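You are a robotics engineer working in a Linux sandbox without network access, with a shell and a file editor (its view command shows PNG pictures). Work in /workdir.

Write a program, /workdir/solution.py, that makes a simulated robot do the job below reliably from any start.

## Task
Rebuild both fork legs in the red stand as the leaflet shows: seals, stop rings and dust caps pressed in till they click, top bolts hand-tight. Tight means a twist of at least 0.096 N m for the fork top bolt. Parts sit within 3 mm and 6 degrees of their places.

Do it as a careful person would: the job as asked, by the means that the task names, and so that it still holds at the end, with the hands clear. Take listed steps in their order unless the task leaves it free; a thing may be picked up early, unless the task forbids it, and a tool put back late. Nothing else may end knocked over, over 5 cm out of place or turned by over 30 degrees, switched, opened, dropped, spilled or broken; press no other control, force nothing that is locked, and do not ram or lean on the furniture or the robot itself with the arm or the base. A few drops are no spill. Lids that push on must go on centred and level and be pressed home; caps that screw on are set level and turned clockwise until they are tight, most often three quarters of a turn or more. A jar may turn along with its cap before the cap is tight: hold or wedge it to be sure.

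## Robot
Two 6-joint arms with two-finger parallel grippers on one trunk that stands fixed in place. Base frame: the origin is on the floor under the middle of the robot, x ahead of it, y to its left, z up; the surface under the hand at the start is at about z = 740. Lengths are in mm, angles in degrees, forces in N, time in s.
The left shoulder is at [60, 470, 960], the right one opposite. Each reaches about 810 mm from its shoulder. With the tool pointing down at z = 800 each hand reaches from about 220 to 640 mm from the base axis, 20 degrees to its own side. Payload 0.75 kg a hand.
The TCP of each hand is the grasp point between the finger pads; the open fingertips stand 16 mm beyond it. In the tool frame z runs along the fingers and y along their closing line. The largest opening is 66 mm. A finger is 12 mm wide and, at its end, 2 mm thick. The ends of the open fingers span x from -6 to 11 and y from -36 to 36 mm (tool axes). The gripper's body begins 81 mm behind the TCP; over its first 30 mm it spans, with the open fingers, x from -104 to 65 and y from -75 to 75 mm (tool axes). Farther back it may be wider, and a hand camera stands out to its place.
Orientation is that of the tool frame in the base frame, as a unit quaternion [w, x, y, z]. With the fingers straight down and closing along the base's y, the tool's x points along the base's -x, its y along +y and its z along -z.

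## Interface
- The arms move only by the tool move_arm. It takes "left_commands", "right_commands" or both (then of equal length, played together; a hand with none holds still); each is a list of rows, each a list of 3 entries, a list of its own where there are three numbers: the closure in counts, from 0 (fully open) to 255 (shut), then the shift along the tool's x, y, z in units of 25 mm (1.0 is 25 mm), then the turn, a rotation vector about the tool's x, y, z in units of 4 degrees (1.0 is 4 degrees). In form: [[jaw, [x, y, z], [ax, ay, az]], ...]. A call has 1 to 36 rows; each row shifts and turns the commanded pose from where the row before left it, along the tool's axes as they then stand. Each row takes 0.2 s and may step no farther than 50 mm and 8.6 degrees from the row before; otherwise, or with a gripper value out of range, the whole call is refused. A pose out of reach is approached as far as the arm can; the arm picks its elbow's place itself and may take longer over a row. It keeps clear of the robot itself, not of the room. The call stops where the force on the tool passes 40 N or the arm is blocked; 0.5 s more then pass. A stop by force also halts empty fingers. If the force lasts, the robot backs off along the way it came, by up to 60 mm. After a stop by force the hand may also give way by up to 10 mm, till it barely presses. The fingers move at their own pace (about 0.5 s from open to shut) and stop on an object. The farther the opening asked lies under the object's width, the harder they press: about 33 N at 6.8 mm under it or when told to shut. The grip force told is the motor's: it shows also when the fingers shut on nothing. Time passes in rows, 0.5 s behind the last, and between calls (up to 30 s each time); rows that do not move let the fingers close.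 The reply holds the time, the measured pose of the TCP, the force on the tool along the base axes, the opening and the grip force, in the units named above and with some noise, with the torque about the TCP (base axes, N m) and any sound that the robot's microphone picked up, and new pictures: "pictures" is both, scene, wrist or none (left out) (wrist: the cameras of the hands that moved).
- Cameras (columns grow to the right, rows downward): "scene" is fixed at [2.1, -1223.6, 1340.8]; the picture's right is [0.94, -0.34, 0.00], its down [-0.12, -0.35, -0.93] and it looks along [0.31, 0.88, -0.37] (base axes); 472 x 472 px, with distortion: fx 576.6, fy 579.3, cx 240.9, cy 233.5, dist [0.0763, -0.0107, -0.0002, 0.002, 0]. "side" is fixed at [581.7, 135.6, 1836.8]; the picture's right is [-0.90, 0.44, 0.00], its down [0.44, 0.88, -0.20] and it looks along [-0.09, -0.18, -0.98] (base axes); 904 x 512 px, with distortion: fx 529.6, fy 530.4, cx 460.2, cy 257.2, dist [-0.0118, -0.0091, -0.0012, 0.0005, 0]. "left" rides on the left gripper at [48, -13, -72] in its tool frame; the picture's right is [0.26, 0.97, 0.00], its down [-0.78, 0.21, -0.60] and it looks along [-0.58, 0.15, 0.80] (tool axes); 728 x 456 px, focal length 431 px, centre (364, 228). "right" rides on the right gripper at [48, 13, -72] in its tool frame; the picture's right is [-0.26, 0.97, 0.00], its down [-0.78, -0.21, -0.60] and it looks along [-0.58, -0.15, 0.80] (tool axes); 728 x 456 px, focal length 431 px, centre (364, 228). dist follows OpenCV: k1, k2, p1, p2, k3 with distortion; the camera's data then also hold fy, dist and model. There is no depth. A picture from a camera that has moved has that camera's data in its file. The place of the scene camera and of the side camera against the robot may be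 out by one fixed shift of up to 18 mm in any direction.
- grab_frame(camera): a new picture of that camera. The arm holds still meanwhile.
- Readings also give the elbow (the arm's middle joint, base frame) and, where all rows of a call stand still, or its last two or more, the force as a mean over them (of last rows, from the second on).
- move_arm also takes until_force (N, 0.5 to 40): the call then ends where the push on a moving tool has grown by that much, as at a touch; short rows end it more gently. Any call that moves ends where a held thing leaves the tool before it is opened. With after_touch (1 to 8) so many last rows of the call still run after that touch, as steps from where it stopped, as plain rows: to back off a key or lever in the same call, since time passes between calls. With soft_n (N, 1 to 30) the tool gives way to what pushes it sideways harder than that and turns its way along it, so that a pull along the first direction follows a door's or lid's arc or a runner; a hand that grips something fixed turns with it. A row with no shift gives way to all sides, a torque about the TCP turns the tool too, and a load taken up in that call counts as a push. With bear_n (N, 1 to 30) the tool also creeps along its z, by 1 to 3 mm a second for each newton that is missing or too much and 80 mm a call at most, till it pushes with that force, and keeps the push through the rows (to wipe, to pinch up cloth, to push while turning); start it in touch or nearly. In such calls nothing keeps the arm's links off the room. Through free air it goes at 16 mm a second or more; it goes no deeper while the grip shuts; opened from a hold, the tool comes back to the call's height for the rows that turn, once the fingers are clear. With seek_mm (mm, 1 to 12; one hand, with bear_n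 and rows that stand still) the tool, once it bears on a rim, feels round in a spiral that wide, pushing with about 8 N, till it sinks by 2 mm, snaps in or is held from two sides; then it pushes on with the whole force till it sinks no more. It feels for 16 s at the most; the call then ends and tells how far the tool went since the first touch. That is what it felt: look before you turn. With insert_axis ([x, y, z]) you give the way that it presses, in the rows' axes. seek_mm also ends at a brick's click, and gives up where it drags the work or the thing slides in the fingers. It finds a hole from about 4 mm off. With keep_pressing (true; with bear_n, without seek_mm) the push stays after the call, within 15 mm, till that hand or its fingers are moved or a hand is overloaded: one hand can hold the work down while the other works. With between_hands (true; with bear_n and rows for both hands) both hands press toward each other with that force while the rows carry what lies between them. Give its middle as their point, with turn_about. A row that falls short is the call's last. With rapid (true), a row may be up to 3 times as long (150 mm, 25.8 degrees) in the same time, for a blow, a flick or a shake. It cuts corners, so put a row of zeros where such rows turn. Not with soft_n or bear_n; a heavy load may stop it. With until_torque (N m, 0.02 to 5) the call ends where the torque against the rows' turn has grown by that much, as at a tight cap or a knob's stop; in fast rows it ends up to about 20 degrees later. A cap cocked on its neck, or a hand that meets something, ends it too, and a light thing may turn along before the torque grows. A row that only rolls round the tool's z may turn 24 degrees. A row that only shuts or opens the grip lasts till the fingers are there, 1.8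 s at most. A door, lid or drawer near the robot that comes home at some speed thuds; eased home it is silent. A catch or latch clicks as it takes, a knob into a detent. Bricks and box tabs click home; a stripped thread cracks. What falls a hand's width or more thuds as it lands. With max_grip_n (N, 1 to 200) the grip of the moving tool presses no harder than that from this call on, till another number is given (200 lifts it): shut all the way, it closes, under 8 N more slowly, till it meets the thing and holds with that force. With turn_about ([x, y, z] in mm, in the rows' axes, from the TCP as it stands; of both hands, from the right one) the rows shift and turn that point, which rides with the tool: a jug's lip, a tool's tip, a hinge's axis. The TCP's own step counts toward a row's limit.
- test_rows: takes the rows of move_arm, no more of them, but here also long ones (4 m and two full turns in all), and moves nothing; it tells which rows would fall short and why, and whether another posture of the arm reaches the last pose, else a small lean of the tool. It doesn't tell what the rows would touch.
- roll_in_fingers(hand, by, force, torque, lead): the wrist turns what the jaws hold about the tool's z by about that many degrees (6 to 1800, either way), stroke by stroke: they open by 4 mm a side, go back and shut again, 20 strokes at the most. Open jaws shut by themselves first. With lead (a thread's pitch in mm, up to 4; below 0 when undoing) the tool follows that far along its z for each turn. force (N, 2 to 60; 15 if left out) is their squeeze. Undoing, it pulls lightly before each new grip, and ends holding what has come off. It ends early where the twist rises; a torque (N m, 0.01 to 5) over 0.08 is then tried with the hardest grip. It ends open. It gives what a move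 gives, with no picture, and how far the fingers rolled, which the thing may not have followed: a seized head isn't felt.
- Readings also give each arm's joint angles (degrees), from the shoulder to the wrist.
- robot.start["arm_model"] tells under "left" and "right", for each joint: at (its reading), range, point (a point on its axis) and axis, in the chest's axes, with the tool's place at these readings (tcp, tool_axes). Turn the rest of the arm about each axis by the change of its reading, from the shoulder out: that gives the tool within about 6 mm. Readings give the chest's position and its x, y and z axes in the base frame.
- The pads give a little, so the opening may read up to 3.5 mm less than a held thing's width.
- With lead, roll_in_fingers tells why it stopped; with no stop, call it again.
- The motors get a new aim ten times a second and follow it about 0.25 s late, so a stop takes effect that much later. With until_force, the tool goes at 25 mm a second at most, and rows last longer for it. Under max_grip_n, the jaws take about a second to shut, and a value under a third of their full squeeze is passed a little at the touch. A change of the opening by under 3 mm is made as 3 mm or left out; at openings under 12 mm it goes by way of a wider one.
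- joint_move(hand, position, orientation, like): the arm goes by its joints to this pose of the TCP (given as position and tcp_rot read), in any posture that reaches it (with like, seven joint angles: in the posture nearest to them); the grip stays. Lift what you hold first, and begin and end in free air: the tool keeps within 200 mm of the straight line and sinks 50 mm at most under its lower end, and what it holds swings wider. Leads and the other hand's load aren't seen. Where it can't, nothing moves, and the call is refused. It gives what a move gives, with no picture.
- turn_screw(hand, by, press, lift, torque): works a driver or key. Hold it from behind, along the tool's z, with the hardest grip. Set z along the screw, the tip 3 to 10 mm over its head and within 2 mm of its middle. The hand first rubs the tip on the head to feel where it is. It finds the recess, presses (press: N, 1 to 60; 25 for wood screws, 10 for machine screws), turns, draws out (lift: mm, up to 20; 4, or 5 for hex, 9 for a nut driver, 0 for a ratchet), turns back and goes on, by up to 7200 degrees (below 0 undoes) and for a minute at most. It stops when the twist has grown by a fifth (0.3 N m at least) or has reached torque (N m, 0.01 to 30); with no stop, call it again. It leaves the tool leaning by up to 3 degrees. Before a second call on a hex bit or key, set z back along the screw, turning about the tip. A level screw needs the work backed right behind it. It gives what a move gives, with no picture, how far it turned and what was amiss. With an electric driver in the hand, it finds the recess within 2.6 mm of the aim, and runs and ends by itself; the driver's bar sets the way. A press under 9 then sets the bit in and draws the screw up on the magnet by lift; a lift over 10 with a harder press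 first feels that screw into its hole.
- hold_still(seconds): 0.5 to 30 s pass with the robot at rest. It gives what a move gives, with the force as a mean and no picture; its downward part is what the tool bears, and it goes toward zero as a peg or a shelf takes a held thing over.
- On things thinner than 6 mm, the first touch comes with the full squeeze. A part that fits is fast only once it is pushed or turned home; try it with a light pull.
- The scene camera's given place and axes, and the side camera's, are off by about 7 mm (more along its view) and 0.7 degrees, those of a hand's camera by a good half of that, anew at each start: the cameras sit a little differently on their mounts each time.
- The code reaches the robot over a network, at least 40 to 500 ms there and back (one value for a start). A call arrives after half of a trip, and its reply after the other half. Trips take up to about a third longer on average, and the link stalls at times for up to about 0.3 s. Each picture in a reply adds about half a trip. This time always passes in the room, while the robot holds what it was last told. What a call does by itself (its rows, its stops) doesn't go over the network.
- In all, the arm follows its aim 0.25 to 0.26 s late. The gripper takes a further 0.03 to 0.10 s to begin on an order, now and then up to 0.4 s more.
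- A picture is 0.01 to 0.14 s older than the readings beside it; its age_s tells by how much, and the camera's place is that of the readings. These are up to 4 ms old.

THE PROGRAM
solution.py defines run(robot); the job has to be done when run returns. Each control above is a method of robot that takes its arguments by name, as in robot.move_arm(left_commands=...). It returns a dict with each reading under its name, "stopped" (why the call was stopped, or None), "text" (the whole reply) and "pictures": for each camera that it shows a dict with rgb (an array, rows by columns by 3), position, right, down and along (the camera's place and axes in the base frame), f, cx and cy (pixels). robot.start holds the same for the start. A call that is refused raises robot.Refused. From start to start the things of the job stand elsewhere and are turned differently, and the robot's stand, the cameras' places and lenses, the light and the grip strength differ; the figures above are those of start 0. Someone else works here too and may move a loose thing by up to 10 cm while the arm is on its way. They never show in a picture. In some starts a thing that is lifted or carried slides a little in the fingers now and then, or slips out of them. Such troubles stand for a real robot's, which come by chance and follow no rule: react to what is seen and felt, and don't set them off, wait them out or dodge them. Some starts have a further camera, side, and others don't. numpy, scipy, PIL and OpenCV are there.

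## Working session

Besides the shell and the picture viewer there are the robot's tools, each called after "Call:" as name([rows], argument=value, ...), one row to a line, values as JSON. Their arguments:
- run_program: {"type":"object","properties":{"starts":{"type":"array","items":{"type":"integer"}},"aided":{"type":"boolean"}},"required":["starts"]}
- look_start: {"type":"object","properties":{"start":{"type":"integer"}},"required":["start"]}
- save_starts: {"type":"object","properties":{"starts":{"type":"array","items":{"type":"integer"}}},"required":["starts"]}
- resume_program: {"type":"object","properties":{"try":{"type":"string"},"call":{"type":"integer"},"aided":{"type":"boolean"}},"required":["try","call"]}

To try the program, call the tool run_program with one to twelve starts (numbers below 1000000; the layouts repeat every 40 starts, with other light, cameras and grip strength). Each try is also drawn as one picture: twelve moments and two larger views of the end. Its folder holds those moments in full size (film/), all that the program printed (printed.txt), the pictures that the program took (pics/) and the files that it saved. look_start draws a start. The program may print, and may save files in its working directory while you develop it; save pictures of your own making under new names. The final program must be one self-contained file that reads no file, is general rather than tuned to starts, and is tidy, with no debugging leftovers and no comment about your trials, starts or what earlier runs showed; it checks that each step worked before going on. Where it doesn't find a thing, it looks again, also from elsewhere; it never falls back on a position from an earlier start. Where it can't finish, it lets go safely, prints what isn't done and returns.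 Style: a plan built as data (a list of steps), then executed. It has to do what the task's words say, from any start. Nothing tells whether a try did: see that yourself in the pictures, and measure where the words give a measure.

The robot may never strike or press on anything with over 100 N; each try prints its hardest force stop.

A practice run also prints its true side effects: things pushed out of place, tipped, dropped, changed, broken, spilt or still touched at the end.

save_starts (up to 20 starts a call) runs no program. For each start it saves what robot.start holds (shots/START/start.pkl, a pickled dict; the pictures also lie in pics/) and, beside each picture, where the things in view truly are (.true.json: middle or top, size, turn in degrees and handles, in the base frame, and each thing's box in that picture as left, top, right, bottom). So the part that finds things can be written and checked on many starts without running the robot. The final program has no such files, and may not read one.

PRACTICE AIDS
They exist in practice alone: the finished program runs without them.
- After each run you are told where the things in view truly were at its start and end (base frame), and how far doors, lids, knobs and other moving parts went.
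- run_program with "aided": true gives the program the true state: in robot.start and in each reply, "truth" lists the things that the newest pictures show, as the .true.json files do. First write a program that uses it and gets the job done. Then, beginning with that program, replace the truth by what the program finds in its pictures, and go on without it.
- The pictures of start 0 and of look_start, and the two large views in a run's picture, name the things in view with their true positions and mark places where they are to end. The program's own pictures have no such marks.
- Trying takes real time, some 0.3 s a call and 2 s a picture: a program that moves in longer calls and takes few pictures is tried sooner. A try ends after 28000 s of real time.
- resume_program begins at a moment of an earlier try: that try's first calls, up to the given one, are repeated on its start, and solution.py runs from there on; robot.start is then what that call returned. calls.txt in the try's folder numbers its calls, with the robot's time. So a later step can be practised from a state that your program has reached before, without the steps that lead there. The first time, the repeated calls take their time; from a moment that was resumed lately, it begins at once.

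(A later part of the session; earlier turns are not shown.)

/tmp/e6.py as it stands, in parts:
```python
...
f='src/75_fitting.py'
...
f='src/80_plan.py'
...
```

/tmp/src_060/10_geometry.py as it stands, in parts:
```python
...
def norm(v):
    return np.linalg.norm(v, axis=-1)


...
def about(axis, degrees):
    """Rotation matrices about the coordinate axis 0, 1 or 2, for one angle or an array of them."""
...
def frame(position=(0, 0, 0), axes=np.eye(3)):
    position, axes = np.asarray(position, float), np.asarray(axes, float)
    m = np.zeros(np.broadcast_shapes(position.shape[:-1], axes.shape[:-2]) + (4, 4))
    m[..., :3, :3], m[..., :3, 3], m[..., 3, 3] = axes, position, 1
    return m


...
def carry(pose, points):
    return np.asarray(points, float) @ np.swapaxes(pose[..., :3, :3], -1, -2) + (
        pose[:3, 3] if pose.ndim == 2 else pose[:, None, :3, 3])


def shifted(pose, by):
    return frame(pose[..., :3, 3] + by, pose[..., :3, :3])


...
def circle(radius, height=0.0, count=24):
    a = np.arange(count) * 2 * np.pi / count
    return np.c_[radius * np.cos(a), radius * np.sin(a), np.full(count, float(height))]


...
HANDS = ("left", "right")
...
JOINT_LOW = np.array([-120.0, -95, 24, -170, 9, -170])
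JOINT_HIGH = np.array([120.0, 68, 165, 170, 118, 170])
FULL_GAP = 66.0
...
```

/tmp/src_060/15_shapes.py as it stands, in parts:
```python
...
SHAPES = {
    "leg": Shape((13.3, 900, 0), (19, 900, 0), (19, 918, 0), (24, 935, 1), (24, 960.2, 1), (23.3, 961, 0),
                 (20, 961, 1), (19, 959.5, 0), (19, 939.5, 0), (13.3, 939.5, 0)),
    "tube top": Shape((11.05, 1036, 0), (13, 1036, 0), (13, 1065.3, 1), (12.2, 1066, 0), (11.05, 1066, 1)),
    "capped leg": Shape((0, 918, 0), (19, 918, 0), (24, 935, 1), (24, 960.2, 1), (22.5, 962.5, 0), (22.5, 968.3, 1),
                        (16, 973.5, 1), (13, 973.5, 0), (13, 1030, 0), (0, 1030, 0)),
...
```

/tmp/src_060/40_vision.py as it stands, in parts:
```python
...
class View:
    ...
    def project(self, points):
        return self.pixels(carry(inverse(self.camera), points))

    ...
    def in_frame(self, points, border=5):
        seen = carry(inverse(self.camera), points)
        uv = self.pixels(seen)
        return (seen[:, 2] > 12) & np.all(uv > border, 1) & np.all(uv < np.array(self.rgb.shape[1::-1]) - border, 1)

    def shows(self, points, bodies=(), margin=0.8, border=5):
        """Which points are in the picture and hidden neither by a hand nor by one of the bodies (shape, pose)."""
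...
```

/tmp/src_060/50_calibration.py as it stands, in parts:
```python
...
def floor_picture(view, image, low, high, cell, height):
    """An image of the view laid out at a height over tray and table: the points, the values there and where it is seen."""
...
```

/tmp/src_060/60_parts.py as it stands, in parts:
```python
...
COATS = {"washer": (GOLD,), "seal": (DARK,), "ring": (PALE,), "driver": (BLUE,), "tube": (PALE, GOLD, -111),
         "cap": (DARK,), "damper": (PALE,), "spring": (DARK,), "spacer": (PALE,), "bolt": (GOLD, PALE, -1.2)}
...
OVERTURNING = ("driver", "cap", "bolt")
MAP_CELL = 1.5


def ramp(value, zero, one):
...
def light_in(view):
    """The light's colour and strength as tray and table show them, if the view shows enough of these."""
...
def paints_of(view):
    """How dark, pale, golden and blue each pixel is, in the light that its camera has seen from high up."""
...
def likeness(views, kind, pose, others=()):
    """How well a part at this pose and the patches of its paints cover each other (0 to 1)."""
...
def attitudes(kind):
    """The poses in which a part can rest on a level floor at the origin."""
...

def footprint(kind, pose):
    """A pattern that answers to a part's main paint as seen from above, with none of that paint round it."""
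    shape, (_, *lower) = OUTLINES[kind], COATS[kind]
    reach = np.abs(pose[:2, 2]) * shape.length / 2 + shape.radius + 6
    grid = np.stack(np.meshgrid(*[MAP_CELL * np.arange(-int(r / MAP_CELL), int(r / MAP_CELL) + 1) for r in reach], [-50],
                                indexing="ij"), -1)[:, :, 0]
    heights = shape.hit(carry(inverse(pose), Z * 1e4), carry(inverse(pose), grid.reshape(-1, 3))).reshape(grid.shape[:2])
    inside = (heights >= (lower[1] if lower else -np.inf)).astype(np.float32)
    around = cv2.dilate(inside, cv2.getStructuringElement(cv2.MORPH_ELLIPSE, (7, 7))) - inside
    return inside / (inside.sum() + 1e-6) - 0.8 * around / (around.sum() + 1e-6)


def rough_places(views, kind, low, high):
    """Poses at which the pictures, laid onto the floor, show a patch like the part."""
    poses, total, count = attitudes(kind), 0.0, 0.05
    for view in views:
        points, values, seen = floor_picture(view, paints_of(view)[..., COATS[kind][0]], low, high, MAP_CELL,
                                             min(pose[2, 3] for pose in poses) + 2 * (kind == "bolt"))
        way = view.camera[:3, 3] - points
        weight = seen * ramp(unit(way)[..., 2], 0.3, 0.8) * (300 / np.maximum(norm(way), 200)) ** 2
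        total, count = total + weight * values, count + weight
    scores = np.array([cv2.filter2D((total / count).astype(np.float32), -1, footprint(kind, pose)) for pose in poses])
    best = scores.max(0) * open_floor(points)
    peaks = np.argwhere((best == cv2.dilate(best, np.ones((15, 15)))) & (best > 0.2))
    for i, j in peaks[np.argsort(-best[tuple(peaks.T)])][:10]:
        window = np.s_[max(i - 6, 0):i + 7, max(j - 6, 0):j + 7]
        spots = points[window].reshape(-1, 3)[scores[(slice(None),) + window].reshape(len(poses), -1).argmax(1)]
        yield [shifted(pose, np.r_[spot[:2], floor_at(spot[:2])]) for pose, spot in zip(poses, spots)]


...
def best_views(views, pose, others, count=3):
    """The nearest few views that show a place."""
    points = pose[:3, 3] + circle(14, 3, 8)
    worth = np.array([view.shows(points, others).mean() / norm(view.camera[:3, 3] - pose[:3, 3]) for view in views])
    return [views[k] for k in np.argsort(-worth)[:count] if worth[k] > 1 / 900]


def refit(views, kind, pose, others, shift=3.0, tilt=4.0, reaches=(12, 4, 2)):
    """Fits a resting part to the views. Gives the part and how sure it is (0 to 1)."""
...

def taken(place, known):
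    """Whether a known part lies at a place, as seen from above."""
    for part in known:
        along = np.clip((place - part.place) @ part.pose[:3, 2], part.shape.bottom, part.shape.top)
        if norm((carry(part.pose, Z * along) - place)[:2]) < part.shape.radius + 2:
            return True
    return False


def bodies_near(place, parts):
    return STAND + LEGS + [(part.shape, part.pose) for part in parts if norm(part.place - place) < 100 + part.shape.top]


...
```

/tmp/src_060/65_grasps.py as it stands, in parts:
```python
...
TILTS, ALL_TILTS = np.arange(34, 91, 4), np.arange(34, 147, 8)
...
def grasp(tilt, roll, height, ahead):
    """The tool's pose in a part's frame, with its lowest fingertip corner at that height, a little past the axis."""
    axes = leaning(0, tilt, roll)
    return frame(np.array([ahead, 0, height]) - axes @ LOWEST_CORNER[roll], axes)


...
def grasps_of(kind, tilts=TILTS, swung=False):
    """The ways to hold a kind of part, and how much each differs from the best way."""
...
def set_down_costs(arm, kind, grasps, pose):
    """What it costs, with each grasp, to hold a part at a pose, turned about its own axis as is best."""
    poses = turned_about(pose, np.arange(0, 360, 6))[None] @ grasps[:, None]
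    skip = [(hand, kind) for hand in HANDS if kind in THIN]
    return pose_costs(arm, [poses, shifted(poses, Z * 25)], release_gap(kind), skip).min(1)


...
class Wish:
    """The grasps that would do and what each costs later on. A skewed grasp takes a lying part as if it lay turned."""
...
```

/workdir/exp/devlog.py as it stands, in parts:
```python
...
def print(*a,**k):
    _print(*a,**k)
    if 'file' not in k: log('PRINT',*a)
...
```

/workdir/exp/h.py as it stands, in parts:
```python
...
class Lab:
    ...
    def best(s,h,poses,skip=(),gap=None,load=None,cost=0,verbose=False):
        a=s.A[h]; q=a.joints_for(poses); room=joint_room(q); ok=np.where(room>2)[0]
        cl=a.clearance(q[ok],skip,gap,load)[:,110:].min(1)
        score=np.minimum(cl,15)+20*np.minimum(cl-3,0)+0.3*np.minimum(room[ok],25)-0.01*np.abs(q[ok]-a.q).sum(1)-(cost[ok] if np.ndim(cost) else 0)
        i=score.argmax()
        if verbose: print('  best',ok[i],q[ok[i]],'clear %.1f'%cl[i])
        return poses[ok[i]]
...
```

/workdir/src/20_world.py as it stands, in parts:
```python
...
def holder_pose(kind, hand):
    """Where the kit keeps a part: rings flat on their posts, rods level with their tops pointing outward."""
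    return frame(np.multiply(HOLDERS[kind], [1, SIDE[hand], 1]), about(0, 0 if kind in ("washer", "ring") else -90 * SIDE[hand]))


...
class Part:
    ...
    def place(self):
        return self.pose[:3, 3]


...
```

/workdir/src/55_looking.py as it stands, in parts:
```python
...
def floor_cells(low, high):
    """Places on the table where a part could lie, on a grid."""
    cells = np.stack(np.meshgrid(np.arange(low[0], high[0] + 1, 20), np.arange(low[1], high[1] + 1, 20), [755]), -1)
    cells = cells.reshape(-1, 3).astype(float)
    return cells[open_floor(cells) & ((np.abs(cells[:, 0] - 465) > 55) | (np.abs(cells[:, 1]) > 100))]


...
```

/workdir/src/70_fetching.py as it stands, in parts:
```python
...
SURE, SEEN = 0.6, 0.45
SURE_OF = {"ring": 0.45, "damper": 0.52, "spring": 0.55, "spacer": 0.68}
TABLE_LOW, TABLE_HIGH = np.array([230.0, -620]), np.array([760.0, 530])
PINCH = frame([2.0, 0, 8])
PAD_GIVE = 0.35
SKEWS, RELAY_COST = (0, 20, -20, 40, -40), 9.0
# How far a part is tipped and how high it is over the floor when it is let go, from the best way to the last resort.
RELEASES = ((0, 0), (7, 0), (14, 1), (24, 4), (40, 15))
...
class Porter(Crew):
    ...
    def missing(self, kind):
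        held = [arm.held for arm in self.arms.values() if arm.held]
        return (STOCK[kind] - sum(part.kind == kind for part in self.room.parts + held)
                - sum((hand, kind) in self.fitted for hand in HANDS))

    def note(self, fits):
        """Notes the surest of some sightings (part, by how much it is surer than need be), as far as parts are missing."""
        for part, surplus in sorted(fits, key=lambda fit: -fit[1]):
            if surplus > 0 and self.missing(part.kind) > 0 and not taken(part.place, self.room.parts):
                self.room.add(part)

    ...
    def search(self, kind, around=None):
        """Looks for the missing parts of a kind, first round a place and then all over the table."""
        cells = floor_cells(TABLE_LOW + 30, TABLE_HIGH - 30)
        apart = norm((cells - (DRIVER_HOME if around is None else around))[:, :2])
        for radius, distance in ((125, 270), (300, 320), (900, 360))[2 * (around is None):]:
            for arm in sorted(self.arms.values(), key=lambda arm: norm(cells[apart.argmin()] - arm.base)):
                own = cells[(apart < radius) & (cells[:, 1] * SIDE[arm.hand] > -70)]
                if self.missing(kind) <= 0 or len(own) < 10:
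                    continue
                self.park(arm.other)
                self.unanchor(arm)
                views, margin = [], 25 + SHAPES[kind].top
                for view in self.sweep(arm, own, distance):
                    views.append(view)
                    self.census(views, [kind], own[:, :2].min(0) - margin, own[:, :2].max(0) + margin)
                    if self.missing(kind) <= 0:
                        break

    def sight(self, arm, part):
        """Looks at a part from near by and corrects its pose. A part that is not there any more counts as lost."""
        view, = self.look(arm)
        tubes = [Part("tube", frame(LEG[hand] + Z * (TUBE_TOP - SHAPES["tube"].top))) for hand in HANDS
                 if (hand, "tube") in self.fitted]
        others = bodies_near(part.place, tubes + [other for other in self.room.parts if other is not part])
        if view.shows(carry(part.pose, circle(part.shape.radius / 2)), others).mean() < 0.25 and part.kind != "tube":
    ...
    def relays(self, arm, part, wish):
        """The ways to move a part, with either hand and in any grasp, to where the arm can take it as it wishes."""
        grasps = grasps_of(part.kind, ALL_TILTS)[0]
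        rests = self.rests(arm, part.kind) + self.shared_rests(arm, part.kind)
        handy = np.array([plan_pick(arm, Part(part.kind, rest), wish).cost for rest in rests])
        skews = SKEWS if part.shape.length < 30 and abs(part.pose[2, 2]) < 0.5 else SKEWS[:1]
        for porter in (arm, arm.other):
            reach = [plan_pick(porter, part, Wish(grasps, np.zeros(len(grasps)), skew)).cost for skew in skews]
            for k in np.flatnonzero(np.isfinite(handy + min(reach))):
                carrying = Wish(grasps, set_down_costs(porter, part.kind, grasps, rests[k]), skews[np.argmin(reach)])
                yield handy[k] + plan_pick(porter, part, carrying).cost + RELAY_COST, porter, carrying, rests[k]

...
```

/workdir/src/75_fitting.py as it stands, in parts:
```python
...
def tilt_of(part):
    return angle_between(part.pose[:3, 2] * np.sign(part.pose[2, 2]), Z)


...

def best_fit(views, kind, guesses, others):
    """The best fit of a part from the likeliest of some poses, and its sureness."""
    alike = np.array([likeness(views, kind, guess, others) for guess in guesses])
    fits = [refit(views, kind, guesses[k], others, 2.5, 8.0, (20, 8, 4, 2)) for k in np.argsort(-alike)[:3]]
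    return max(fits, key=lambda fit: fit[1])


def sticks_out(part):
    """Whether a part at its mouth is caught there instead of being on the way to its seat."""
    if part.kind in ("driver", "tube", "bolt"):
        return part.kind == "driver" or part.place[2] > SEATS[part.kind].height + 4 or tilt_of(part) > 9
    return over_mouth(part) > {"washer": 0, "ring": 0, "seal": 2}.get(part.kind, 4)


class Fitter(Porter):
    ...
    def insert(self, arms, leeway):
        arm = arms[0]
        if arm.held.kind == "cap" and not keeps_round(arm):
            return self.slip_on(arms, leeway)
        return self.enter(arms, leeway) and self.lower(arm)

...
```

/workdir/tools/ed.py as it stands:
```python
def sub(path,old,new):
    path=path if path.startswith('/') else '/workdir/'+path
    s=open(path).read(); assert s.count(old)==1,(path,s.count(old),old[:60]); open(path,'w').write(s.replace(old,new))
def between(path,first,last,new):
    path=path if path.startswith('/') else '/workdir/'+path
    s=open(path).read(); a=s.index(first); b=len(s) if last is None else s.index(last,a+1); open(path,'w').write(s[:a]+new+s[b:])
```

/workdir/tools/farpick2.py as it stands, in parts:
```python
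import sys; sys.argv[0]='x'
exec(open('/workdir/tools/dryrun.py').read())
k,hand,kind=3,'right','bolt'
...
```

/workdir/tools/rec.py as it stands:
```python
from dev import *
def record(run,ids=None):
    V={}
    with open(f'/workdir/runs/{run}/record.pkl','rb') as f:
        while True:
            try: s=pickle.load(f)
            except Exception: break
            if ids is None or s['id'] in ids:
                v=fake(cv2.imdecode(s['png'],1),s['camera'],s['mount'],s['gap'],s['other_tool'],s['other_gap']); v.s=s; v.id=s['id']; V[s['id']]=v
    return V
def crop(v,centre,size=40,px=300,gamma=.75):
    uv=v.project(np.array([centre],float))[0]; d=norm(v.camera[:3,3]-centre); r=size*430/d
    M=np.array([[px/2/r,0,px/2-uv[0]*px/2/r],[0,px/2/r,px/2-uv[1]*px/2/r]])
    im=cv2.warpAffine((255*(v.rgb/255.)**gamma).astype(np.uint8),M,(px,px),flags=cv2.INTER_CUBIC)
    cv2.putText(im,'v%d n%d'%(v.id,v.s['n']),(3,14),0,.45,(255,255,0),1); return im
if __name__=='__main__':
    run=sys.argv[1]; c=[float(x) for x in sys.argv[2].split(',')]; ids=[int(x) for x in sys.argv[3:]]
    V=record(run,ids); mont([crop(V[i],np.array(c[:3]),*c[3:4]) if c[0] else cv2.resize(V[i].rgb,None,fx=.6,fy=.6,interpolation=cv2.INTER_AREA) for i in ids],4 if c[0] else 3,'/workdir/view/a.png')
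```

```bash
cd /workdir; cat src/40_vision.py
```

```text
# ---------------------------------------------------------------------------------------------------- pictures

NOMINAL_MOUNT = {
    hand: frame([48.3, -12.7 * s, -72.6], Rotation.from_matrix(
        [[0.256 * s, -0.7757, -0.5768], [0.9667, 0.2054 * s, 0.1529 * s], [0, -0.5967, 0.8024]]).as_matrix())
    for hand, s in SIDE.items()}
FINGER_HULL = ConvexHull(
    [[-1.3, -0.1, 15.8], [8.5, -0.1, 15.8], [8.5, 2.2, 15.8], [-1.3, 2.2, 15.8], [-17.8, 4.5, -30], [15.7, 3.5, -20],
     [15.7, 17.7, -20], [-15, 21, -30]] + [[x, y, z] for x, z in ((-27, -52), (24, -42), (28, -52)) for y in (4, 27)]
).equations
HAND_HULL = ConvexHull([[x, y, z] for x, w, z in ((-30, 75, -60), (30, 75, -60), (-115, 22, -95), (65, 30, -72),
                                                 (-115, 22, -120), (65, 30, -120), (-35, 35, -230), (35, 35, -230))
                        for y in (-w, w)]).equations


def crosses(hull, eye, points, margin):
    """Whether the line from the eye to each point passes through a convex body, grown by a margin."""
    start = hull[:, :3] @ eye + hull[:, 3] - margin
    rate = (points - eye) @ hull[:, :3].T
    with np.errstate(divide="ignore", invalid="ignore"):
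        t = -start / rate
    return np.where(rate < 0, t, 0).max(1, initial=0) < np.where(rate >= 0, t, 1).min(1, initial=1)


class View:
    """One picture of a hand camera, with the posture of both arms at that moment."""

    def __init__(self, arm, picture):
        self.arm, self.q, self.gap = arm, arm.q.copy(), arm.gap
        self.other_q, self.other_gap = arm.other.q.copy(), arm.other.gap
        self.rgb, self.focal = picture["rgb"], picture["f"]
        self.middle = np.array([picture["cx"], picture["cy"]], float) - 0.5
        self.image = packed(cv2.GaussianBlur(np.sqrt(self.rgb / np.float32(256)), (0, 0), 0.7), np.uint16)
        self.camera, self.mask, self.paints = arm.pose @ arm.mount, None, None

    @property
    def tool(self):
        return self.camera @ inverse(self.arm.mount)

    def move(self, by):
        """Corrects the camera's place, and that of its arm with it."""
        self.camera, self.arm.base = shifted(self.camera, by), self.arm.base + by

    def pixels(self, seen):
        """Pixels of points that are given in the camera's frame."""
        return self.middle + self.focal * seen[..., :2] / np.maximum(seen[..., 2:], 1.0)

    def project(self, points):
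        return self.pixels(carry(inverse(self.camera), points))

    def rays(self, pixels):
        flat = (np.atleast_2d(pixels) - self.middle) / self.focal
        return unit(np.c_[flat, np.ones(len(flat))] @ self.camera[:3, :3].T)

    def in_frame(self, points, border=5):
        seen = carry(inverse(self.camera), points)
        uv = self.pixels(seen)
        return (seen[:, 2] > 12) & np.all(uv > border, 1) & np.all(uv < np.array(self.rgb.shape[1::-1]) - border, 1)

    def shows(self, points, bodies=(), margin=0.8, border=5):
        """Which points are in the picture and hidden neither by a hand nor by one of the bodies (shape, pose)."""
        clear, eye = self.in_frame(points, border), self.camera[:3, 3]
        for tool, gap, own in ((self.tool, self.gap, True), (self.arm.other.pose_at(self.other_q), self.other_gap, False)):
            local, origin = carry(inverse(tool), points[clear]), carry(inverse(tool), eye)
            hidden = np.zeros(len(local), bool) if own else crosses(HAND_HULL, origin, local, 3)
            for mirror in ([1, 1, 1], [1, -1, 1]):
                hidden |= crosses(FINGER_HULL, origin * mirror - Y * gap / 2, local * mirror - Y * gap / 2, margin)
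            clear[clear] = ~hidden
        for shape, pose in bodies:
            clear[clear] = ~shape.hides(carry(inverse(pose), eye), carry(inverse(pose), points[clear]))
        return clear

    def open_mask(self):
        """White where the picture looks past both hands, else black."""
        if self.mask is None:
            rows, columns = self.rgb.shape[:2]
            pixels = np.stack(np.meshgrid(np.arange(3.5, columns, 8), np.arange(3.5, rows, 8)), -1)
            clear = self.shows(self.camera[:3, 3] + 600 * self.rays(pixels.reshape(-1, 2)), margin=2, border=0)
            self.mask = np.kron(clear.reshape(pixels.shape[:2]), np.full((8, 8), 255)).astype(np.uint8)
        return self.mask


def packed(image, whole_type):
    return np.rint(image * np.iinfo(whole_type).max).astype(whole_type)


def sample(image, pixels):
    """An image's values at some pixels; those of a packed image run from 0 to 1."""
    flat = np.asarray(pixels, np.float32).reshape(-1, 2)
    rows = max(1, -(-len(flat) // 4096))
    padded = np.resize(flat, (rows * 4096, 2)).reshape(rows, 4096, 2) if rows > 1 else flat[None]
    values = cv2.remap(image, padded, None, cv2.INTER_LINEAR, borderMode=cv2.BORDER_REPLICATE)
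    values = values / np.float32(np.iinfo(image.dtype).max if image.dtype.kind == "u" else 1)
    return values.reshape((-1,) + image.shape[2:])[:len(flat)].reshape(np.shape(pixels)[:-1] + image.shape[2:])


# ---------------------------------------------------------------------------------------------------- fitting edges

EDGE_STEP = 0.5
FAINT_EDGE = 0.3


class Edges:
    """Edge points of a model in one view. place(x) gives the model's frame in the camera's for parameters x.

    The outline of a dark coil is closed by taking the darkest colour over one pitch.
    """

    def __init__(self, view, points, tangents, place, pitch=0.0):
        self.view, self.points, self.tangents, self.place, self.pitch = view, points, tangents, place, pitch

    def measure(self, x, reach):
        """Normal shift of each point per parameter, and the edge strength along its normal."""
        view, pose = self.view, self.place(x)
        uv = view.pixels(carry(pose, self.points))
        step = 100 * (view.pixels(carry(pose, self.points + 0.01 * self.tangents)) - uv)
        along = unit(step)
        normal = along[:, ::-1] * [1, -1]
        nudged = np.array([self.place(x + 0.01 * e) for e in np.eye(len(x))])
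        rates = 100 * ((view.pixels(carry(nudged, self.points)) - uv) * normal).sum(-1).T
        offsets = np.arange(-reach - 1, reach + 1.1, EDGE_STEP)
        line = uv[:, None] + offsets[:, None] * normal[:, None]
        if self.pitch:
            step = step * self.pitch * np.abs(self.tangents[:, 2:])
            colours = np.min([sample(view.image, line + k * step[:, None]) for k in np.linspace(-0.55, 0.55, 12)], 0)
        else:
            colours = np.mean([sample(view.image, line + k * along[:, None]) for k in (-1.2, 0, 1.2)], 0)
        return rates, 16 * norm(colours[:, 4:] - colours[:, :-4])


def edge_peaks(strength):
    """Where along each normal the strength has a peak, in steps, and how trustworthy that peak is."""
    before, here, after = np.roll(strength, 1, 1), strength, np.roll(strength, -1, 1)
    peak = (here >= before) & (here > after) & (here > FAINT_EDGE)
    peak[:, [0, -1]] = False
    place = np.arange(strength.shape[1]) + 0.5 * (before - after) / np.minimum(before - 2 * here + after, -1e-6)
    return place, peak * here / (here + 1.0)


def search_edges(rates, trust, centre, spread, random):
    """The change of the parameters that lays most model points on edges, by a narrowing random search."""
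    picked = np.linspace(0, len(rates) - 1, min(len(rates), 300)).astype(int)
    rates, trust, middle = rates[picked].astype(np.float32), trust[picked].astype(np.float32), trust.shape[1] // 2
    rows = np.arange(len(rates)) * trust.shape[1]
    stiffness = (rates * spread).T @ (rates * spread) / len(rates)
    trials = np.vstack([np.zeros(len(spread)), centre + spread * random.normal(size=(3000, len(spread)))])
    width = np.sqrt(np.trace(stiffness))
    for keep in (60, 30, 12, 4, 1):
        width = max(width / 2.2, 0.8)
        steps = np.arange(-int(3 * width / EDGE_STEP), int(3 * width / EDGE_STEP) + 1)
        table = np.max([np.roll(trust, k, 1) * np.exp(-0.5 * (k * EDGE_STEP / width) ** 2) for k in steps], 0)
        table[:, [0, -1]] = 0
        index = np.clip(np.rint(trials.astype(np.float32) @ rates.T / EDGE_STEP).astype(int) + middle, 0, 2 * middle)
        score = table.ravel()[index + rows].mean(1) - 0.004 * (((trials - centre) / spread) ** 2).sum(1)
        best = trials[np.argsort(-score)[:keep]]
        scatter = np.linalg.cholesky(np.linalg.inv(stiffness * 4 / width ** 2 + 4 * np.eye(len(spread))))
        trials = np.vstack([best, np.repeat(best, 1200 // keep, 0)
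                            + spread * (random.normal(size=(1200 // keep * keep, len(spread))) @ scatter.T)])
    return best[0]


def fit_edges(model, spread, reaches=(12, 4, 2), start=None):
    """Fits parameters (0 give or take spread) so that the edges of model(x) meet those in the pictures.

    Gives the parameters, the share of model points that met an edge, and their number.
    """
    spread, random = np.asarray(spread, float), np.random.default_rng(0)
    x = np.zeros(len(spread)) if start is None else np.array(start, float)
    for reach in reaches:
        measured = [edges.measure(x, reach) for edges in model(x) if len(edges.points)]
        if sum(len(rates) for rates, _ in measured) < 12:
            return x, 0.0, 0
        rates = np.vstack([m[0] for m in measured])
        place, trust = edge_peaks(np.vstack([m[1] for m in measured]))
        place = (place - place.shape[1] // 2) * EDGE_STEP
        change = search_edges(rates, trust, -x, spread, random) if reach > 4 else np.zeros(len(x))
        for window in (min(reach / 2, 1.8), 1.0, 0.7, 0.7):
            apart = place - (rates @ change)[:, None]
            weight = trust / (1 + (apart / window) ** 2) ** 2
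            pick = (np.arange(len(rates)), weight.argmax(1))
            w = weight[pick] * min(1.0, 300 / len(rates)) ** 0.5 / 0.5
            change = np.linalg.solve((rates.T * w) @ rates + np.diag(spread ** -2.0),
                                     rates.T @ (w * place[pick]) - x / spread ** 2)
        x = x + change
    met = (trust[pick] > 0) & (np.abs(apart[pick]) < 1.0)
    return x, met.mean(), int(met.sum())


def nudge(x):
    return frame(x[:3], turn(x[3:6]))


def body_edges(view, shape, pose, others, place, stretch=np.eye(3)):
    """The edges of a body at a pose that the view shows, but for those right before the lens."""
    eye = carry(inverse(pose), view.camera[:3, 3])
    points, tangents = shape.edges(eye)
    points = points @ stretch
    clear = view.shows(carry(pose, points), others) & (norm(points - eye) > 50)
    return Edges(view, points[clear], tangents[clear], place, shape.pitch)


def fit_body(views, shape, pose, spread, pivot=None, others=(), reaches=(12, 4, 2), stretch=np.eye(3)):
    """Refines a body's pose. It may shift and turn by about spread along the axes of the pivot frame."""
    pivot = frame(pose[:3, 3]) if pivot is None else pivot
    local = inverse(pivot) @ pose

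    def model(x):
        for view in views:
            ahead = inverse(view.camera) @ pivot
            yield body_edges(view, shape, pivot @ nudge(x) @ local, others,
                             lambda y, ahead=ahead: ahead @ nudge(y) @ local, stretch)

    x, share, count = fit_edges(model, spread, reaches)
    return pivot @ nudge(x) @ local, share, count


def anchor(view, shape, pose, others=(), slack=1.3):
    """Corrects a view's place, by about slack, from a body whose pose is known. Tells whether that body was seen."""
    found, share, count = fit_body([view], shape, pose, [slack, slack, 0.9, 0.01, 0.01, 0.01], others=others,
                                   reaches=(12, 4, 2) if slack < 2 else (36, 12, 4, 2))
    seen = share > (0.4 if slack < 2 else 0.55) and count > 20
    if seen:
        view.move(pose[:3, 3] - found[:3, 3])
    return seen


def fit_together(views, known, shape, pose, spread, pivot, stretch=np.eye(3)):
    """Refines the places of all views and the pose of a body at once, against a known body (shape, pose)."""
    local, firsts = inverse(pivot) @ pose, [view.camera for view in views]

    def model(x):
        body = pivot @ nudge(x) @ local
        for k, view in enumerate(views):
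            def ahead(y, k=k):
                return inverse(shifted(firsts[k], y[6 + 3 * k:9 + 3 * k]))

            view.camera = inverse(ahead(x))
            yield body_edges(view, shape, body, [known], lambda y, ahead=ahead: ahead(y) @ pivot @ nudge(y) @ local, stretch)
            yield body_edges(view, *known, [(shape, body)], lambda y, ahead=ahead: ahead(y) @ known[1])

    x, _, _ = fit_edges(model, np.r_[spread, np.full(3 * len(views), 0.7)], (3, 2))
    for k, view in enumerate(views):
        view.camera = firsts[k]
        view.move(x[6 + 3 * k:9 + 3 * k])
    return pivot @ nudge(x) @ local
```

```bash
cd /workdir; cat > /tmp/e2.py <<'E'
import sys; sys.path.insert(0,'/workdir/tools')
from ed import *
P='/workdir/src/60_parts.py'
sub(P,'''def footprint(kind, pose):''','''def leanings(kind):
    """The poses in which a short part can lean on something, with its lowest point on a floor at the origin."""
    shape = SHAPES[kind]
    return [frame(Z * (shape.radius * np.sin(np.radians(tilt)) - shape.bottom * np.cos(np.radians(tilt))),
                  about(2, way) @ about(1, tilt)) for tilt in (15, 30, 45, 60) for way in range(0, 360, 30)]


def footprint(kind, pose):''')
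sub(P,'''def rough_places(views, kind, low, high):
    """Poses at which the pictures, laid onto the floor, show a patch like the part."""
    poses, total, count = attitudes(kind), 0.0, 0.05
''','''def rough_places(views, kind, poses, low, high):
    """For each patch like the part that the pictures show when laid onto the floor, some poses moved there."""
    total, count = 0.0, 0.05
''')
sub(P,'rough_places(views, kind, low, high):\n        if taken','rough_places(views, kind, attitudes(kind), low, high):\n        if taken')
sub(P,'''def taken(place, known):''','''def best_fit(views, kind, guesses, others):
    """The best fit of a part from the likeliest of some poses, and its sureness."""
    alike = np.array([likeness(views, kind, guess, others) for guess in guesses])
    fits = [refit(views, kind, guesses[k], others, 2.5, 8.0, (20, 8, 4, 2)) for k in np.argsort(-alike)[:3]]
    return max(fits, key=lambda fit: fit[1])


def taken(place, known):''')
open(P,'a').write('''

def spot_leaning(views, kind, low, high, known):
    """The like for parts that have fallen against something. Each is fitted to several views, since one cannot tell its tilt."""
    found = []
    for view in views:
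        places = (poses for poses in rough_places([view], kind, leanings(kind), low, high) if not taken(poses[0][:3, 3], known))
        for poses in itertools.islice(places, 2):
            others = bodies_near(poses[0][:3, 3], known)
            near = best_views(views, poses[0], others, 4)
            if len(near) > 1 and sum(norm(part.place - poses[0][:3, 3]) < 15 for part, _ in found) < 3:
                found.append(best_fit(near, kind, poses, others))
    return found
''')
F='/workdir/src/75_fitting.py'
between(F,'def best_fit(','def sticks_out(','')
E
python3 /tmp/e2.py; cat > tools/lean.py <<'E'
from rec import *
def parts(r): return []
for run,ids,kind,true in (('060_start130',range(77,104),'ring',(402,-117,759)),('060_start156',range(273,300),'ring',(336,268,761))):
    V=list(record(run,ids).values())
    for v in V:
        l=light_in(v)
        if l is not None: v.arm.light=l
    known=[Part(k,holder_pose(k,h)) for k in ('damper','spring','tube') for h in HANDS]+[Part('ring',holder_pose('ring','left'))]*(run[-1]=='0')
    t=time.time(); F=spot_leaning(V,kind,TABLE_LOW,TABLE_HIGH,known)
    print(run,len(V),len(F),'%.0f s'%(time.time()-t),true)
    for p,s in sorted(F,key=lambda f:-f[1])[:6]: print('  ',p.place.round(1),'tilt %.0f'%tilt_of(p),'%.2f'%s)
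E
cd tools; OMP_NUM_THREADS=1 timeout 500 python3 lean.py
```

```text
060_start130 27 42 191 s (402, -117, 759)
   [ 402.9 -116.9  759.2] tilt 32 0.58
   [ 403.4 -116.5  757.3] tilt 31 0.56
   [ 403.4 -116.5  757.3] tilt 31 0.56
   [ 571.1 -257.7  762.2] tilt 61 0.49
   [ 570.7 -198.5  759.5] tilt 53 0.46
   [ 635.5 -130.   749.7] tilt 64 0.44
060_start156 27 44 176 s (336, 268, 761)
   [577.3 261.9 766.5] tilt 76 0.47
   [597.2  -1.4 759.9] tilt 78 0.44
   [577.1 228.3 767.6] tilt 75 0.40
   [576.3 255.  767.2] tilt 74 0.40
   [573.  187.1 764.8] tilt 62 0.40
   [595.8 -18.8 764.4] tilt 76 0.39
```

```bash
cd /workdir/tools; OMP_NUM_THREADS=1 timeout 100 python3 rec.py 060_start156 333,268,761,40 271 272 273 274 275 276 277 278
```

```text
(no output)
```

View /workdir/view/a.png

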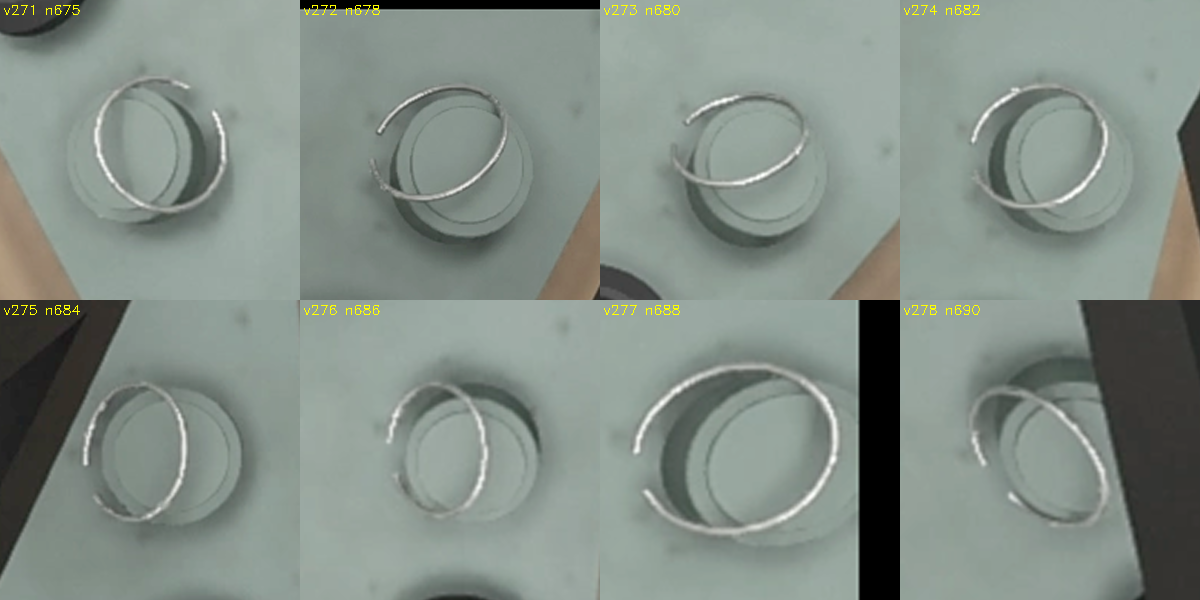

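```bash
cd /workdir; grep -n "def floor_picture" -A22 src/*.py | cut -d- -f3- | cut -c1-150; cat > /tmp/e3.py <<'E'
import sys; sys.path.insert(0,'/workdir/tools')
from ed import *
P='/workdir/src/60_parts.py'
sub(P,'''def rough_places(views, kind, poses, low, high):
    """For each patch like the part that the pictures show when laid onto the floor, some poses moved there."""
    total, count = 0.0, 0.05
    for view in views:
        points, values, seen = floor_picture(view, paints_of(view)[..., COATS[kind][0]], low, high, MAP_CELL,
''','''def paint_beside(view, paint, known):
    """The picture of one paint, without what some known parts show of it."""
    image = paints_of(view)[..., paint].copy()
    for part in known:
        ends = np.vstack([circle(part.shape.radius + 2, height, 12) for height in (part.shape.bottom, part.shape.top)])
        if view.in_frame(carry(part.pose, ends), -400).all():
            cv2.fillConvexPoly(image, cv2.convexHull(view.project(carry(part.pose, ends)).astype(np.int32)), 0)
    return image


def rough_places(views, kind, poses, low, high, known=()):
    """For each patch like the part that the pictures show when laid onto the floor, some poses moved there."""
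    total, count = 0.0, 0.05
    for view in views:
        points, values, seen = floor_picture(view, paint_beside(view, COATS[kind][0], known), low, high, MAP_CELL,
''')
sub(P,'''        places = (poses for poses in rough_places([view], kind, leanings(kind), low, high) if not taken(poses[0][:3, 3], known))
        for poses in itertools.islice(places, 2):
''','''        for poses in itertools.islice(rough_places([view], kind, leanings(kind), low, high, known), 2):
''')
E
python3 /tmp/e3.py; cat > tools/lean2.py <<'E'
from rec import *
src=open('/workdir/src/60_parts.py').read().replace("        yield [shifted","        print(' ',points[i,j][:2].round(),round(float(best[i,j]),2),end='')\n        yield [shifted")
exec(src,globals())
for run,ids,kind,true in (('060_start130',range(77,90),'ring',(402,-117,759)),('060_start156',range(273,286),'ring',(336,268,761))):
    V=list(record(run,ids).values())
    for v in V:
        l=light_in(v)
        if l is not None: v.arm.light=l
    known=[Part(k,holder_pose(k,h)) for k in ('damper','spring','tube') for h in HANDS]+[Part('ring',holder_pose('ring','left'))]*(run[-1]=='0')
    for v in V:
        t=time.time(); print(v.id,v.shows(np.array([true],float))[0],end=''); list(itertools.islice(rough_places([v],kind,leanings(kind),TABLE_LOW,TABLE_HIGH,known),3)); print('  %.1f s'%(time.time()-t))
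E
cd tools; OMP_NUM_THREADS=1 timeout 500 python3 lean2.py
```

```text
src/50_calibration.py:49:def floor_picture(view, image, low, high, cell, height):
    """An image of the view laid out at a height over tray and table: the points, the values there and where it is seen."""
    grid = np.stack(np.meshgrid(np.arange(low[0], high[0], cell), np.arange(low[1], high[1], cell), indexing="ij"), -1)
    points = np.dstack([grid, floor_at(grid) + height])
    pixels = view.project(points.reshape(-1, 3)).reshape(points.shape[:2] + (2,))
    ahead = (points - view.camera[:3, 3]) @ view.camera[:3, 2] > 20
    seen = ahead & (sample(np.pad(view.open_mask()[1:-1, 1:-1], 1), pixels) > 0.99)
    return points, sample(image, pixels), seen


def match_colours(view, slack):
    """Shifts and turns a view till the green tray, the red plate and the wood round them lie where they belong."""
    rgb = cv2.blur(view.rgb.astype(np.float32), (5, 5))
    redness = np.clip((rgb[..., 0] - rgb[..., 1]) / (rgb.sum(2) + 60), -0.05, 0.22)
    cell, low, high = 4.0, np.array([254, -440]), np.array([626, 440])
    margin = cell * int(slack / cell)
    camera, best = view.camera, (-np.inf, view.camera)
    for angle in np.arange(-6, 6.1, 1.5):
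        view.camera = frame(camera[:3, 3], about(2, angle) @ camera[:3, :3])
        points, values, seen = floor_picture(view, redness, low - margin, high + margin, cell, 4)
        kit = points[int(margin / cell):-int(margin / cell), int(margin / cell):-int(margin / cell)]
        on_tray = (np.abs(kit[..., 0] - 445) < 155) & (np.abs(kit[..., 1]) < 390)
        on_plate = (np.abs(kit[..., 0] - 465) < 65) & (np.abs(kit[..., 1]) < 100)
77 True  [ 402. -116.] 0.47  [ 250. -264.] 0.24  [406. -88.] 0.23  4.6 s
78 True  [ 402. -116.] 0.46  [522. 102.] 0.33  [524.  64.] 0.27  4.3 s
79 True  [ 404. -118.] 0.37  [502. -95.] 0.28  [474. -94.] 0.24  4.5 s
80 True  [ 404. -118.] 0.34  [476.  94.] 0.26  [500.  96.] 0.25  4.3 s
81 True  [ 252. -215.] 0.33  [ 402. -113.] 0.23  [560.  73.] 0.23  4.4 s
82 True  [ 401. -116.] 0.47  [ 638. -120.] 0.35  [518. 128.] 0.31  4.3 s
83 False  [ 254. -218.] 0.36  [ 377. -407.] 0.21  4.5 s
84 False  [478. 337.] 0.3  [488. 362.] 0.24  [414.  98.] 0.23  4.3 s
85 False  [ 640. -124.] 0.33  [540. -48.] 0.28  [540. -28.] 0.28  4.8 s
86 True  [ 400. -113.] 0.32  [406. -89.] 0.27  [516. 104.] 0.26  4.4 s
87 True  [ 256. -214.] 0.32  [ 410. -101.] 0.22  [ 599. -377.] 0.22  4.4 s
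88 True  [533.  40.] 0.35  [ 544. -208.] 0.3  [ 396. -118.] 0.24  4.2 s
89 True  [488. -86.] 0.4  [570. 229.] 0.39  [570. 118.] 0.39  4.4 s
273 True  [434. 346.] 0.25  [248. 434.] 0.21  [438. 330.] 0.2  4.3 s
274 True  [426. 343.] 0.35  [438. 343.] 0.35  [334. 265.] 0.24  4.0 s
275 True  4.2 s
276 True  [436. 352.] 0.47  [251. 325.] 0.23  [305. 400.] 0.22  3.7 s
277 True  [332. 268.] 0.56  [502. 350.] 0.27  [593. 392.] 0.26  3.5 s
278 True  [ 546. -134.] 0.29  [468.  86.] 0.28  [497.  88.] 0.28  3.4 s
279 True  [431. 338.] 0.37  [334. 260.] 0.26  [296. 382.] 0.24  3.6 s
280 False  [298. 138.] 0.2  3.4 s
281 False  [568. 127.] 0.41  [566. 104.] 0.37  [342. -46.] 0.37  3.5 s
282 False  [434. 350.] 0.31  [282. 368.] 0.25  [282. 181.] 0.21  3.5 s
283 False  [414. -95.] 0.2  3.3 s
284 False  [428. 352.] 0.39  [500. 355.] 0.28  [524.  86.] 0.21  3.4 s
285 True  [436. 346.] 0.37  [335. 264.] 0.23  [306. 388.] 0.21  3.4 s
```

```bash
cd /workdir/tools; sed -i 's/range(77,104)/range(77,90)/; s/range(273,300)/range(273,286)/' lean.py; OMP_NUM_THREADS=1 timeout 500 python3 lean.py
```

```text
060_start130 13 19 80 s (402, -117, 759)
   [ 403.  -116.9  759.2] tilt 32 0.59
   [ 403.  -116.9  759.2] tilt 32 0.59
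   [ 403.4 -116.5  757.3] tilt 31 0.56
   [ 644.5 -119.4  754.8] tilt 56 0.36
   [ 644.5 -119.4  754.8] tilt 56 0.36
   [401.7 -89.  766.7] tilt 84 0.33
060_start156 13 17 79 s (336, 268, 761)
   [337.1 267.9 762.3] tilt 42 0.50
   [334.  268.4 756.1] tilt 11 0.35
   [251.1 426.1 754.7] tilt 75 0.28
   [250.5 326.1 755. ] tilt 76 0.27
   [429.5 351.7 762.8] tilt 58 0.27
   [500.4 344.7 764.3] tilt 55 0.26
```

```bash
cd /workdir; cat > /tmp/e4.py <<'E'
import sys; sys.path.insert(0,'/workdir/tools')
from ed import *
P='/workdir/src/60_parts.py'
s=open(P).read(); s=s[:s.index('def spot_leaning')]+'''def spot_leaning(views, kind, known):
    """The like for short parts that have fallen against something. It takes several views to tell their tilt."""
    tried = []
    for view in views:
        for poses in itertools.islice(rough_places([view], kind, leanings(kind), TABLE_LOW, TABLE_HIGH, known), 2):
            place = poses[0][:3, 3]
            others = bodies_near(place, known)
            near = best_views(views, poses[0], others, 4)
            if len(near) > 1 and sum(norm(other - place) < 15 for other in tried) < 3:
                tried.append(place)
                yield best_fit(near, kind, poses, others)
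'''
s=s.replace('MAP_CELL = 1.5\n','MAP_CELL = 1.5\nTABLE_LOW, TABLE_HIGH = np.array([230.0, -620]), np.array([760.0, 530])\n')
open(P,'w').write(s)
G='/workdir/src/70_fetching.py'
sub(G,'TABLE_LOW, TABLE_HIGH = np.array([230.0, -620]), np.array([760.0, 530])\n','')
sub(G,'''        """Looks for the missing parts of a kind, first round a place and then all over the table."""
        cells = floor_cells(TABLE_LOW + 30, TABLE_HIGH - 30)
''','''        """Looks for the missing parts of a kind: round a place, all over the table, and last for such as lean on something."""
        cells, all_views = floor_cells(TABLE_LOW + 30, TABLE_HIGH - 30), []
''')
sub(G,'''                    if self.missing(kind) <= 0:
                        break

''','''                    if self.missing(kind) <= 0:
                        return
                all_views += views
        for part, sureness in spot_leaning(all_views, kind, self.room.parts) if SHAPES[kind].length < 30 else ():
            self.note([(part, sureness - SURE_OF.get(kind, SURE))])
            if self.missing(kind) <= 0:
                return

''')
sub(G,'''        grasps = grasps_of(part.kind, ALL_TILTS)[0]
''','''        grasps = grasps_of(part.kind, ALL_TILTS)[0]
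        costs = np.zeros(len(grasps))
        if part.kind == "bolt":
            grasps, costs = np.vstack([grasps, shifted(grasps, -Z * TO_THE_THREAD)]), np.r_[costs, costs + 15]
''')
sub(G,'Wish(grasps, np.zeros(len(grasps)), skew)','Wish(grasps, costs, skew)')
sub(G,'Wish(grasps, set_down_costs(porter','Wish(grasps, costs + set_down_costs(porter')
sub(G,'SKEWS, RELAY_COST = (0, 20, -20, 40, -40), 9.0\n','SKEWS, RELAY_COST, TO_THE_THREAD = (0, 20, -20, 40, -40), 9.0, 6.0\n')
E
python3 /tmp/e4.py; cd tools; OMP_NUM_THREADS=1 timeout 500 python3 farpick.py | sed 's/np.float64//g' | cut -c1-150; cd ..; for k in 147 155 159; do awk '$3=="STEP"{printf "%s:%s ", $4, $2-t; t=$2} END{print "end", $2-t}' runs/060_start$k/log.txt; done;  W=150 tools/st.sh 060_start155 8 'PRINT|measure_bolt|swing|plan_strokes' | awk 'NR<9 || NR%6<2' | head -40
```

```text
36 bolt setback 22.100000000000023 direct inf [((8.5), 'right', 0, [420.0, -280.0, 761.0], (-0.2)), ((8.5), 'right', 0, [420.0, -280.0, 761.0], (-0.2)
   gap 38.4 cost 0.21440546698510202 tool z [ 0.67 -0.04 -0.74] x [-0.74  0.04 -0.67] q [ 31.  52.  75. -55.  27.  79.]
3 bolt setback 26.0 direct inf [] 7 s
3 bolt setback 26.0 direct inf [] 7 s
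28 spacer setback 15.0 direct 4.491799692041254 [((13.0), 'right', 0, [420.0, -280.0, 758.0], (0.0)), ((13.0), 'right', 0, [420.0, -280.0, 758.0], (0.
   gap 36.0 cost 2.6967656891518605 tool z [ 0.64  0.   -0.77] x [0.77 0.   0.64] q [  19.   61.   56.  -27.   27. -141.]
34 bolt setback 0.0 direct inf [((8.8), 'left', 0, [420.0, 300.0, 761.0], (-0.2)), ((8.8), 'left', 0, [420.0, 300.0, 761.0], (-0.2)), ((8.8), 'left', 
   gap 38.4 cost 0.4950239920929067 tool z [ 0.56  0.   -0.83] x [-0.83  0.   -0.56] q [-14.  53.  69.  18.  26. -28.]
0:361 1:65 2:203 3:205 4:77 5:282 6:85 7:100 8:76 9:604 10:77 11:241 12:164 13:100 14:147 15:88 16:126 17:99 end 645
0:243 1:86 2:277 3:193 4:89 5:188 6:83 7:109 8:87 9:643 10:71 11:265 12:207 13:99 14:160 15:89 16:107 17:147 end 648
0:267 1:95 2:206 3:220 4:134 5:198 6:73 7:89 8:118 9:543 10:72 11:272 12:217 13:90 14:133 15:84 16:107 17:75 end 567
526  swing right -> False heading -3 gap 18.2 tq [0.07,-0.43,0.22] helper gap 65.9
532  plan_strokes right -> ([457.8,-54.8,993.3]^[46.4,-33.7,0] [-8.7,0,19.4]^[50.1,0,-27.8] 66.00 6.00)
540  measure_bolt right -> [465,-60,1071.2]^[0,0] yaw -3 TRUE far
542  measure_bolt right -> [465,-60,1071.3]^[0,0] yaw -3 TRUE far
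548  swing right -> False heading 6 gap 18.2 tq [0.17,-0.4,0.32] helper gap 25.5
551  measure_bolt right -> [465,-60,1071.2]^[0,0] yaw 6 TRUE far
557  swing right -> False heading 6 gap 18.2 tq [-0.17,0.04,-0.36] helper gap 25.5
560  measure_bolt right -> [465,-60,1070.9]^[0,0] yaw 6 TRUE far
574  measure_bolt right -> [465,-60,1070.6]^[0,0] yaw 6 TRUE far
578  swing right -> False heading 6 gap 18.2 tq [0.25,-0.47,0.36] helper gap 25.5
594  measure_bolt right -> [465,-60,1070.2]^[0,0] yaw 6 TRUE far
600  swing right -> False heading 6 gap 18.2 tq [0.06,-0.09,-0.12] helper gap 25.5
616  measure_bolt right -> [465,-60,1069.6]^[0,0] yaw 6 TRUE far
621  swing right -> False heading 6 gap 18.2 tq [-0.04,-0.13,-0.15] helper gap 25.5
637  measure_bolt right -> [465,-60,1069.2]^[0,0] yaw 6 TRUE far
640  swing right -> False heading 6 gap 18.2 tq [0.38,-0.33,0.36] helper gap 25.5
660  measure_bolt right -> [465,-60,1067.9]^[0,0] yaw 6 TRUE far
664  swing right -> False heading 6 gap 18.2 tq [0.1,-0.31,0.27] helper gap 25.5
681  measure_bolt right -> [465,-60,1067.7]^[0,0] yaw 6 TRUE far
684  swing right -> False heading 6 gap 18.2 tq [-0.34,0.28,-0.47] helper gap 25.5
702  measure_bolt right -> [465,-60,1067.8]^[0,0] yaw 6 TRUE far
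707  swing right -> False heading 6 gap 18.2 tq [0.24,-0.38,0.34] helper gap 25.5
725  measure_bolt right -> [465,-60,1067.4]^[0,0] yaw 7 TRUE far
728  swing right -> False heading 6 gap 18.4 tq [-0.21,0.21,-0.26] helper gap 25.3
749  measure_bolt right -> [465,-60,1066.8]^[0,0] yaw 48 TRUE far
755  swing right -> True heading 46 gap 18.4 tq [0.05,-0.4,-0.19] helper gap 24.5
```

```bash
cd /workdir; cat > /tmp/e5.py <<'E'
import sys; sys.path.insert(0,'/workdir/tools')
from ed import *
G='/workdir/src/70_fetching.py'
sub(G,'''            grasps, costs = np.vstack([grasps, shifted(grasps, -Z * TO_THE_THREAD)]), np.r_[costs, costs + 15]
''','''            grasps, costs = np.vstack([grasps, BY_THE_THREAD]), np.r_[costs, np.full(len(BY_THE_THREAD), 15)]
''')
sub(G,'SKEWS, RELAY_COST, TO_THE_THREAD = (0, 20, -20, 40, -40), 9.0, 6.0\n','''SKEWS, RELAY_COST = (0, 20, -20, 30, -30, 40, -40), 9.0
BY_THE_THREAD = np.array([grasp(tilt, roll, height, 2) for tilt in range(118, 143, 4) for roll in (0, 180) for height in (-3, -7)])
''')
E
python3 /tmp/e5.py; cd tools; sed -i "s/^for k,hand,kind,pose in .*/for k,hand,kind,pose in [(3,'right','bolt',frame([633+e,-24,752.5],about(2,a)@about(1,106))) for a,e in ((3,0),(-3,0),(8,1))]:/" farpick.py; OMP_NUM_THREADS=1 timeout 500 python3 farpick.py | sed 's/np.float64//g' | cut -c1-150
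```

```text
3 bolt setback 26.0 direct inf [((87.3), 'right', 20, [420.0, -280.0, 761.0], (-0.2)), ((87.3), 'right', 20, [420.0, -280.0, 761.0], (-0.2)), ((87.3),
   gap 34.4 cost 78.99280191535085 tool z [ 0.42  0.65 -0.64] x [-0.9   0.22 -0.37] q [32. 68. 46. 49. 26. -1.]
3 bolt setback 26.0 direct inf [] 7 s
3 bolt setback 27.0 direct inf [] 7 s
```

```bash
cd /workdir; sed -i 's/JOINT_HIGH = np.array(\[120.0, 68,/JOINT_HIGH = np.array([120.0, 69,/' src/10_geometry.py; cd tools; OMP_NUM_THREADS=1 timeout 500 python3 farpick.py | sed 's/np.float64//g' | cut -c1-150; cd ..; CAP=4400 python3 tools/build.py dev
```

```text
3 bolt setback 26.0 direct inf [((85.5), 'right', 20, [420.0, -280.0, 761.0], (-0.2)), ((85.5), 'right', 20, [420.0, -280.0, 761.0], (-0.2)), ((85.5),
   gap 34.4 cost 77.18878150751316 tool z [ 0.43  0.59 -0.69] x [-0.89  0.14 -0.43] q [33. 68. 44. 34. 28.  8.]
3 bolt setback 26.0 direct inf [((88.0), 'right', 20, [420.0, -280.0, 761.0], (-0.2)), ((88.0), 'right', 20, [420.0, -280.0, 761.0], (-0.2)), ((88.0),
   gap 34.4 cost 79.67941993961858 tool z [ 0.42  0.62 -0.66] x [-0.91  0.27 -0.32] q [32. 68. 45. 42. 27. 10.]
3 bolt setback 27.0 direct inf [] 9 s
```

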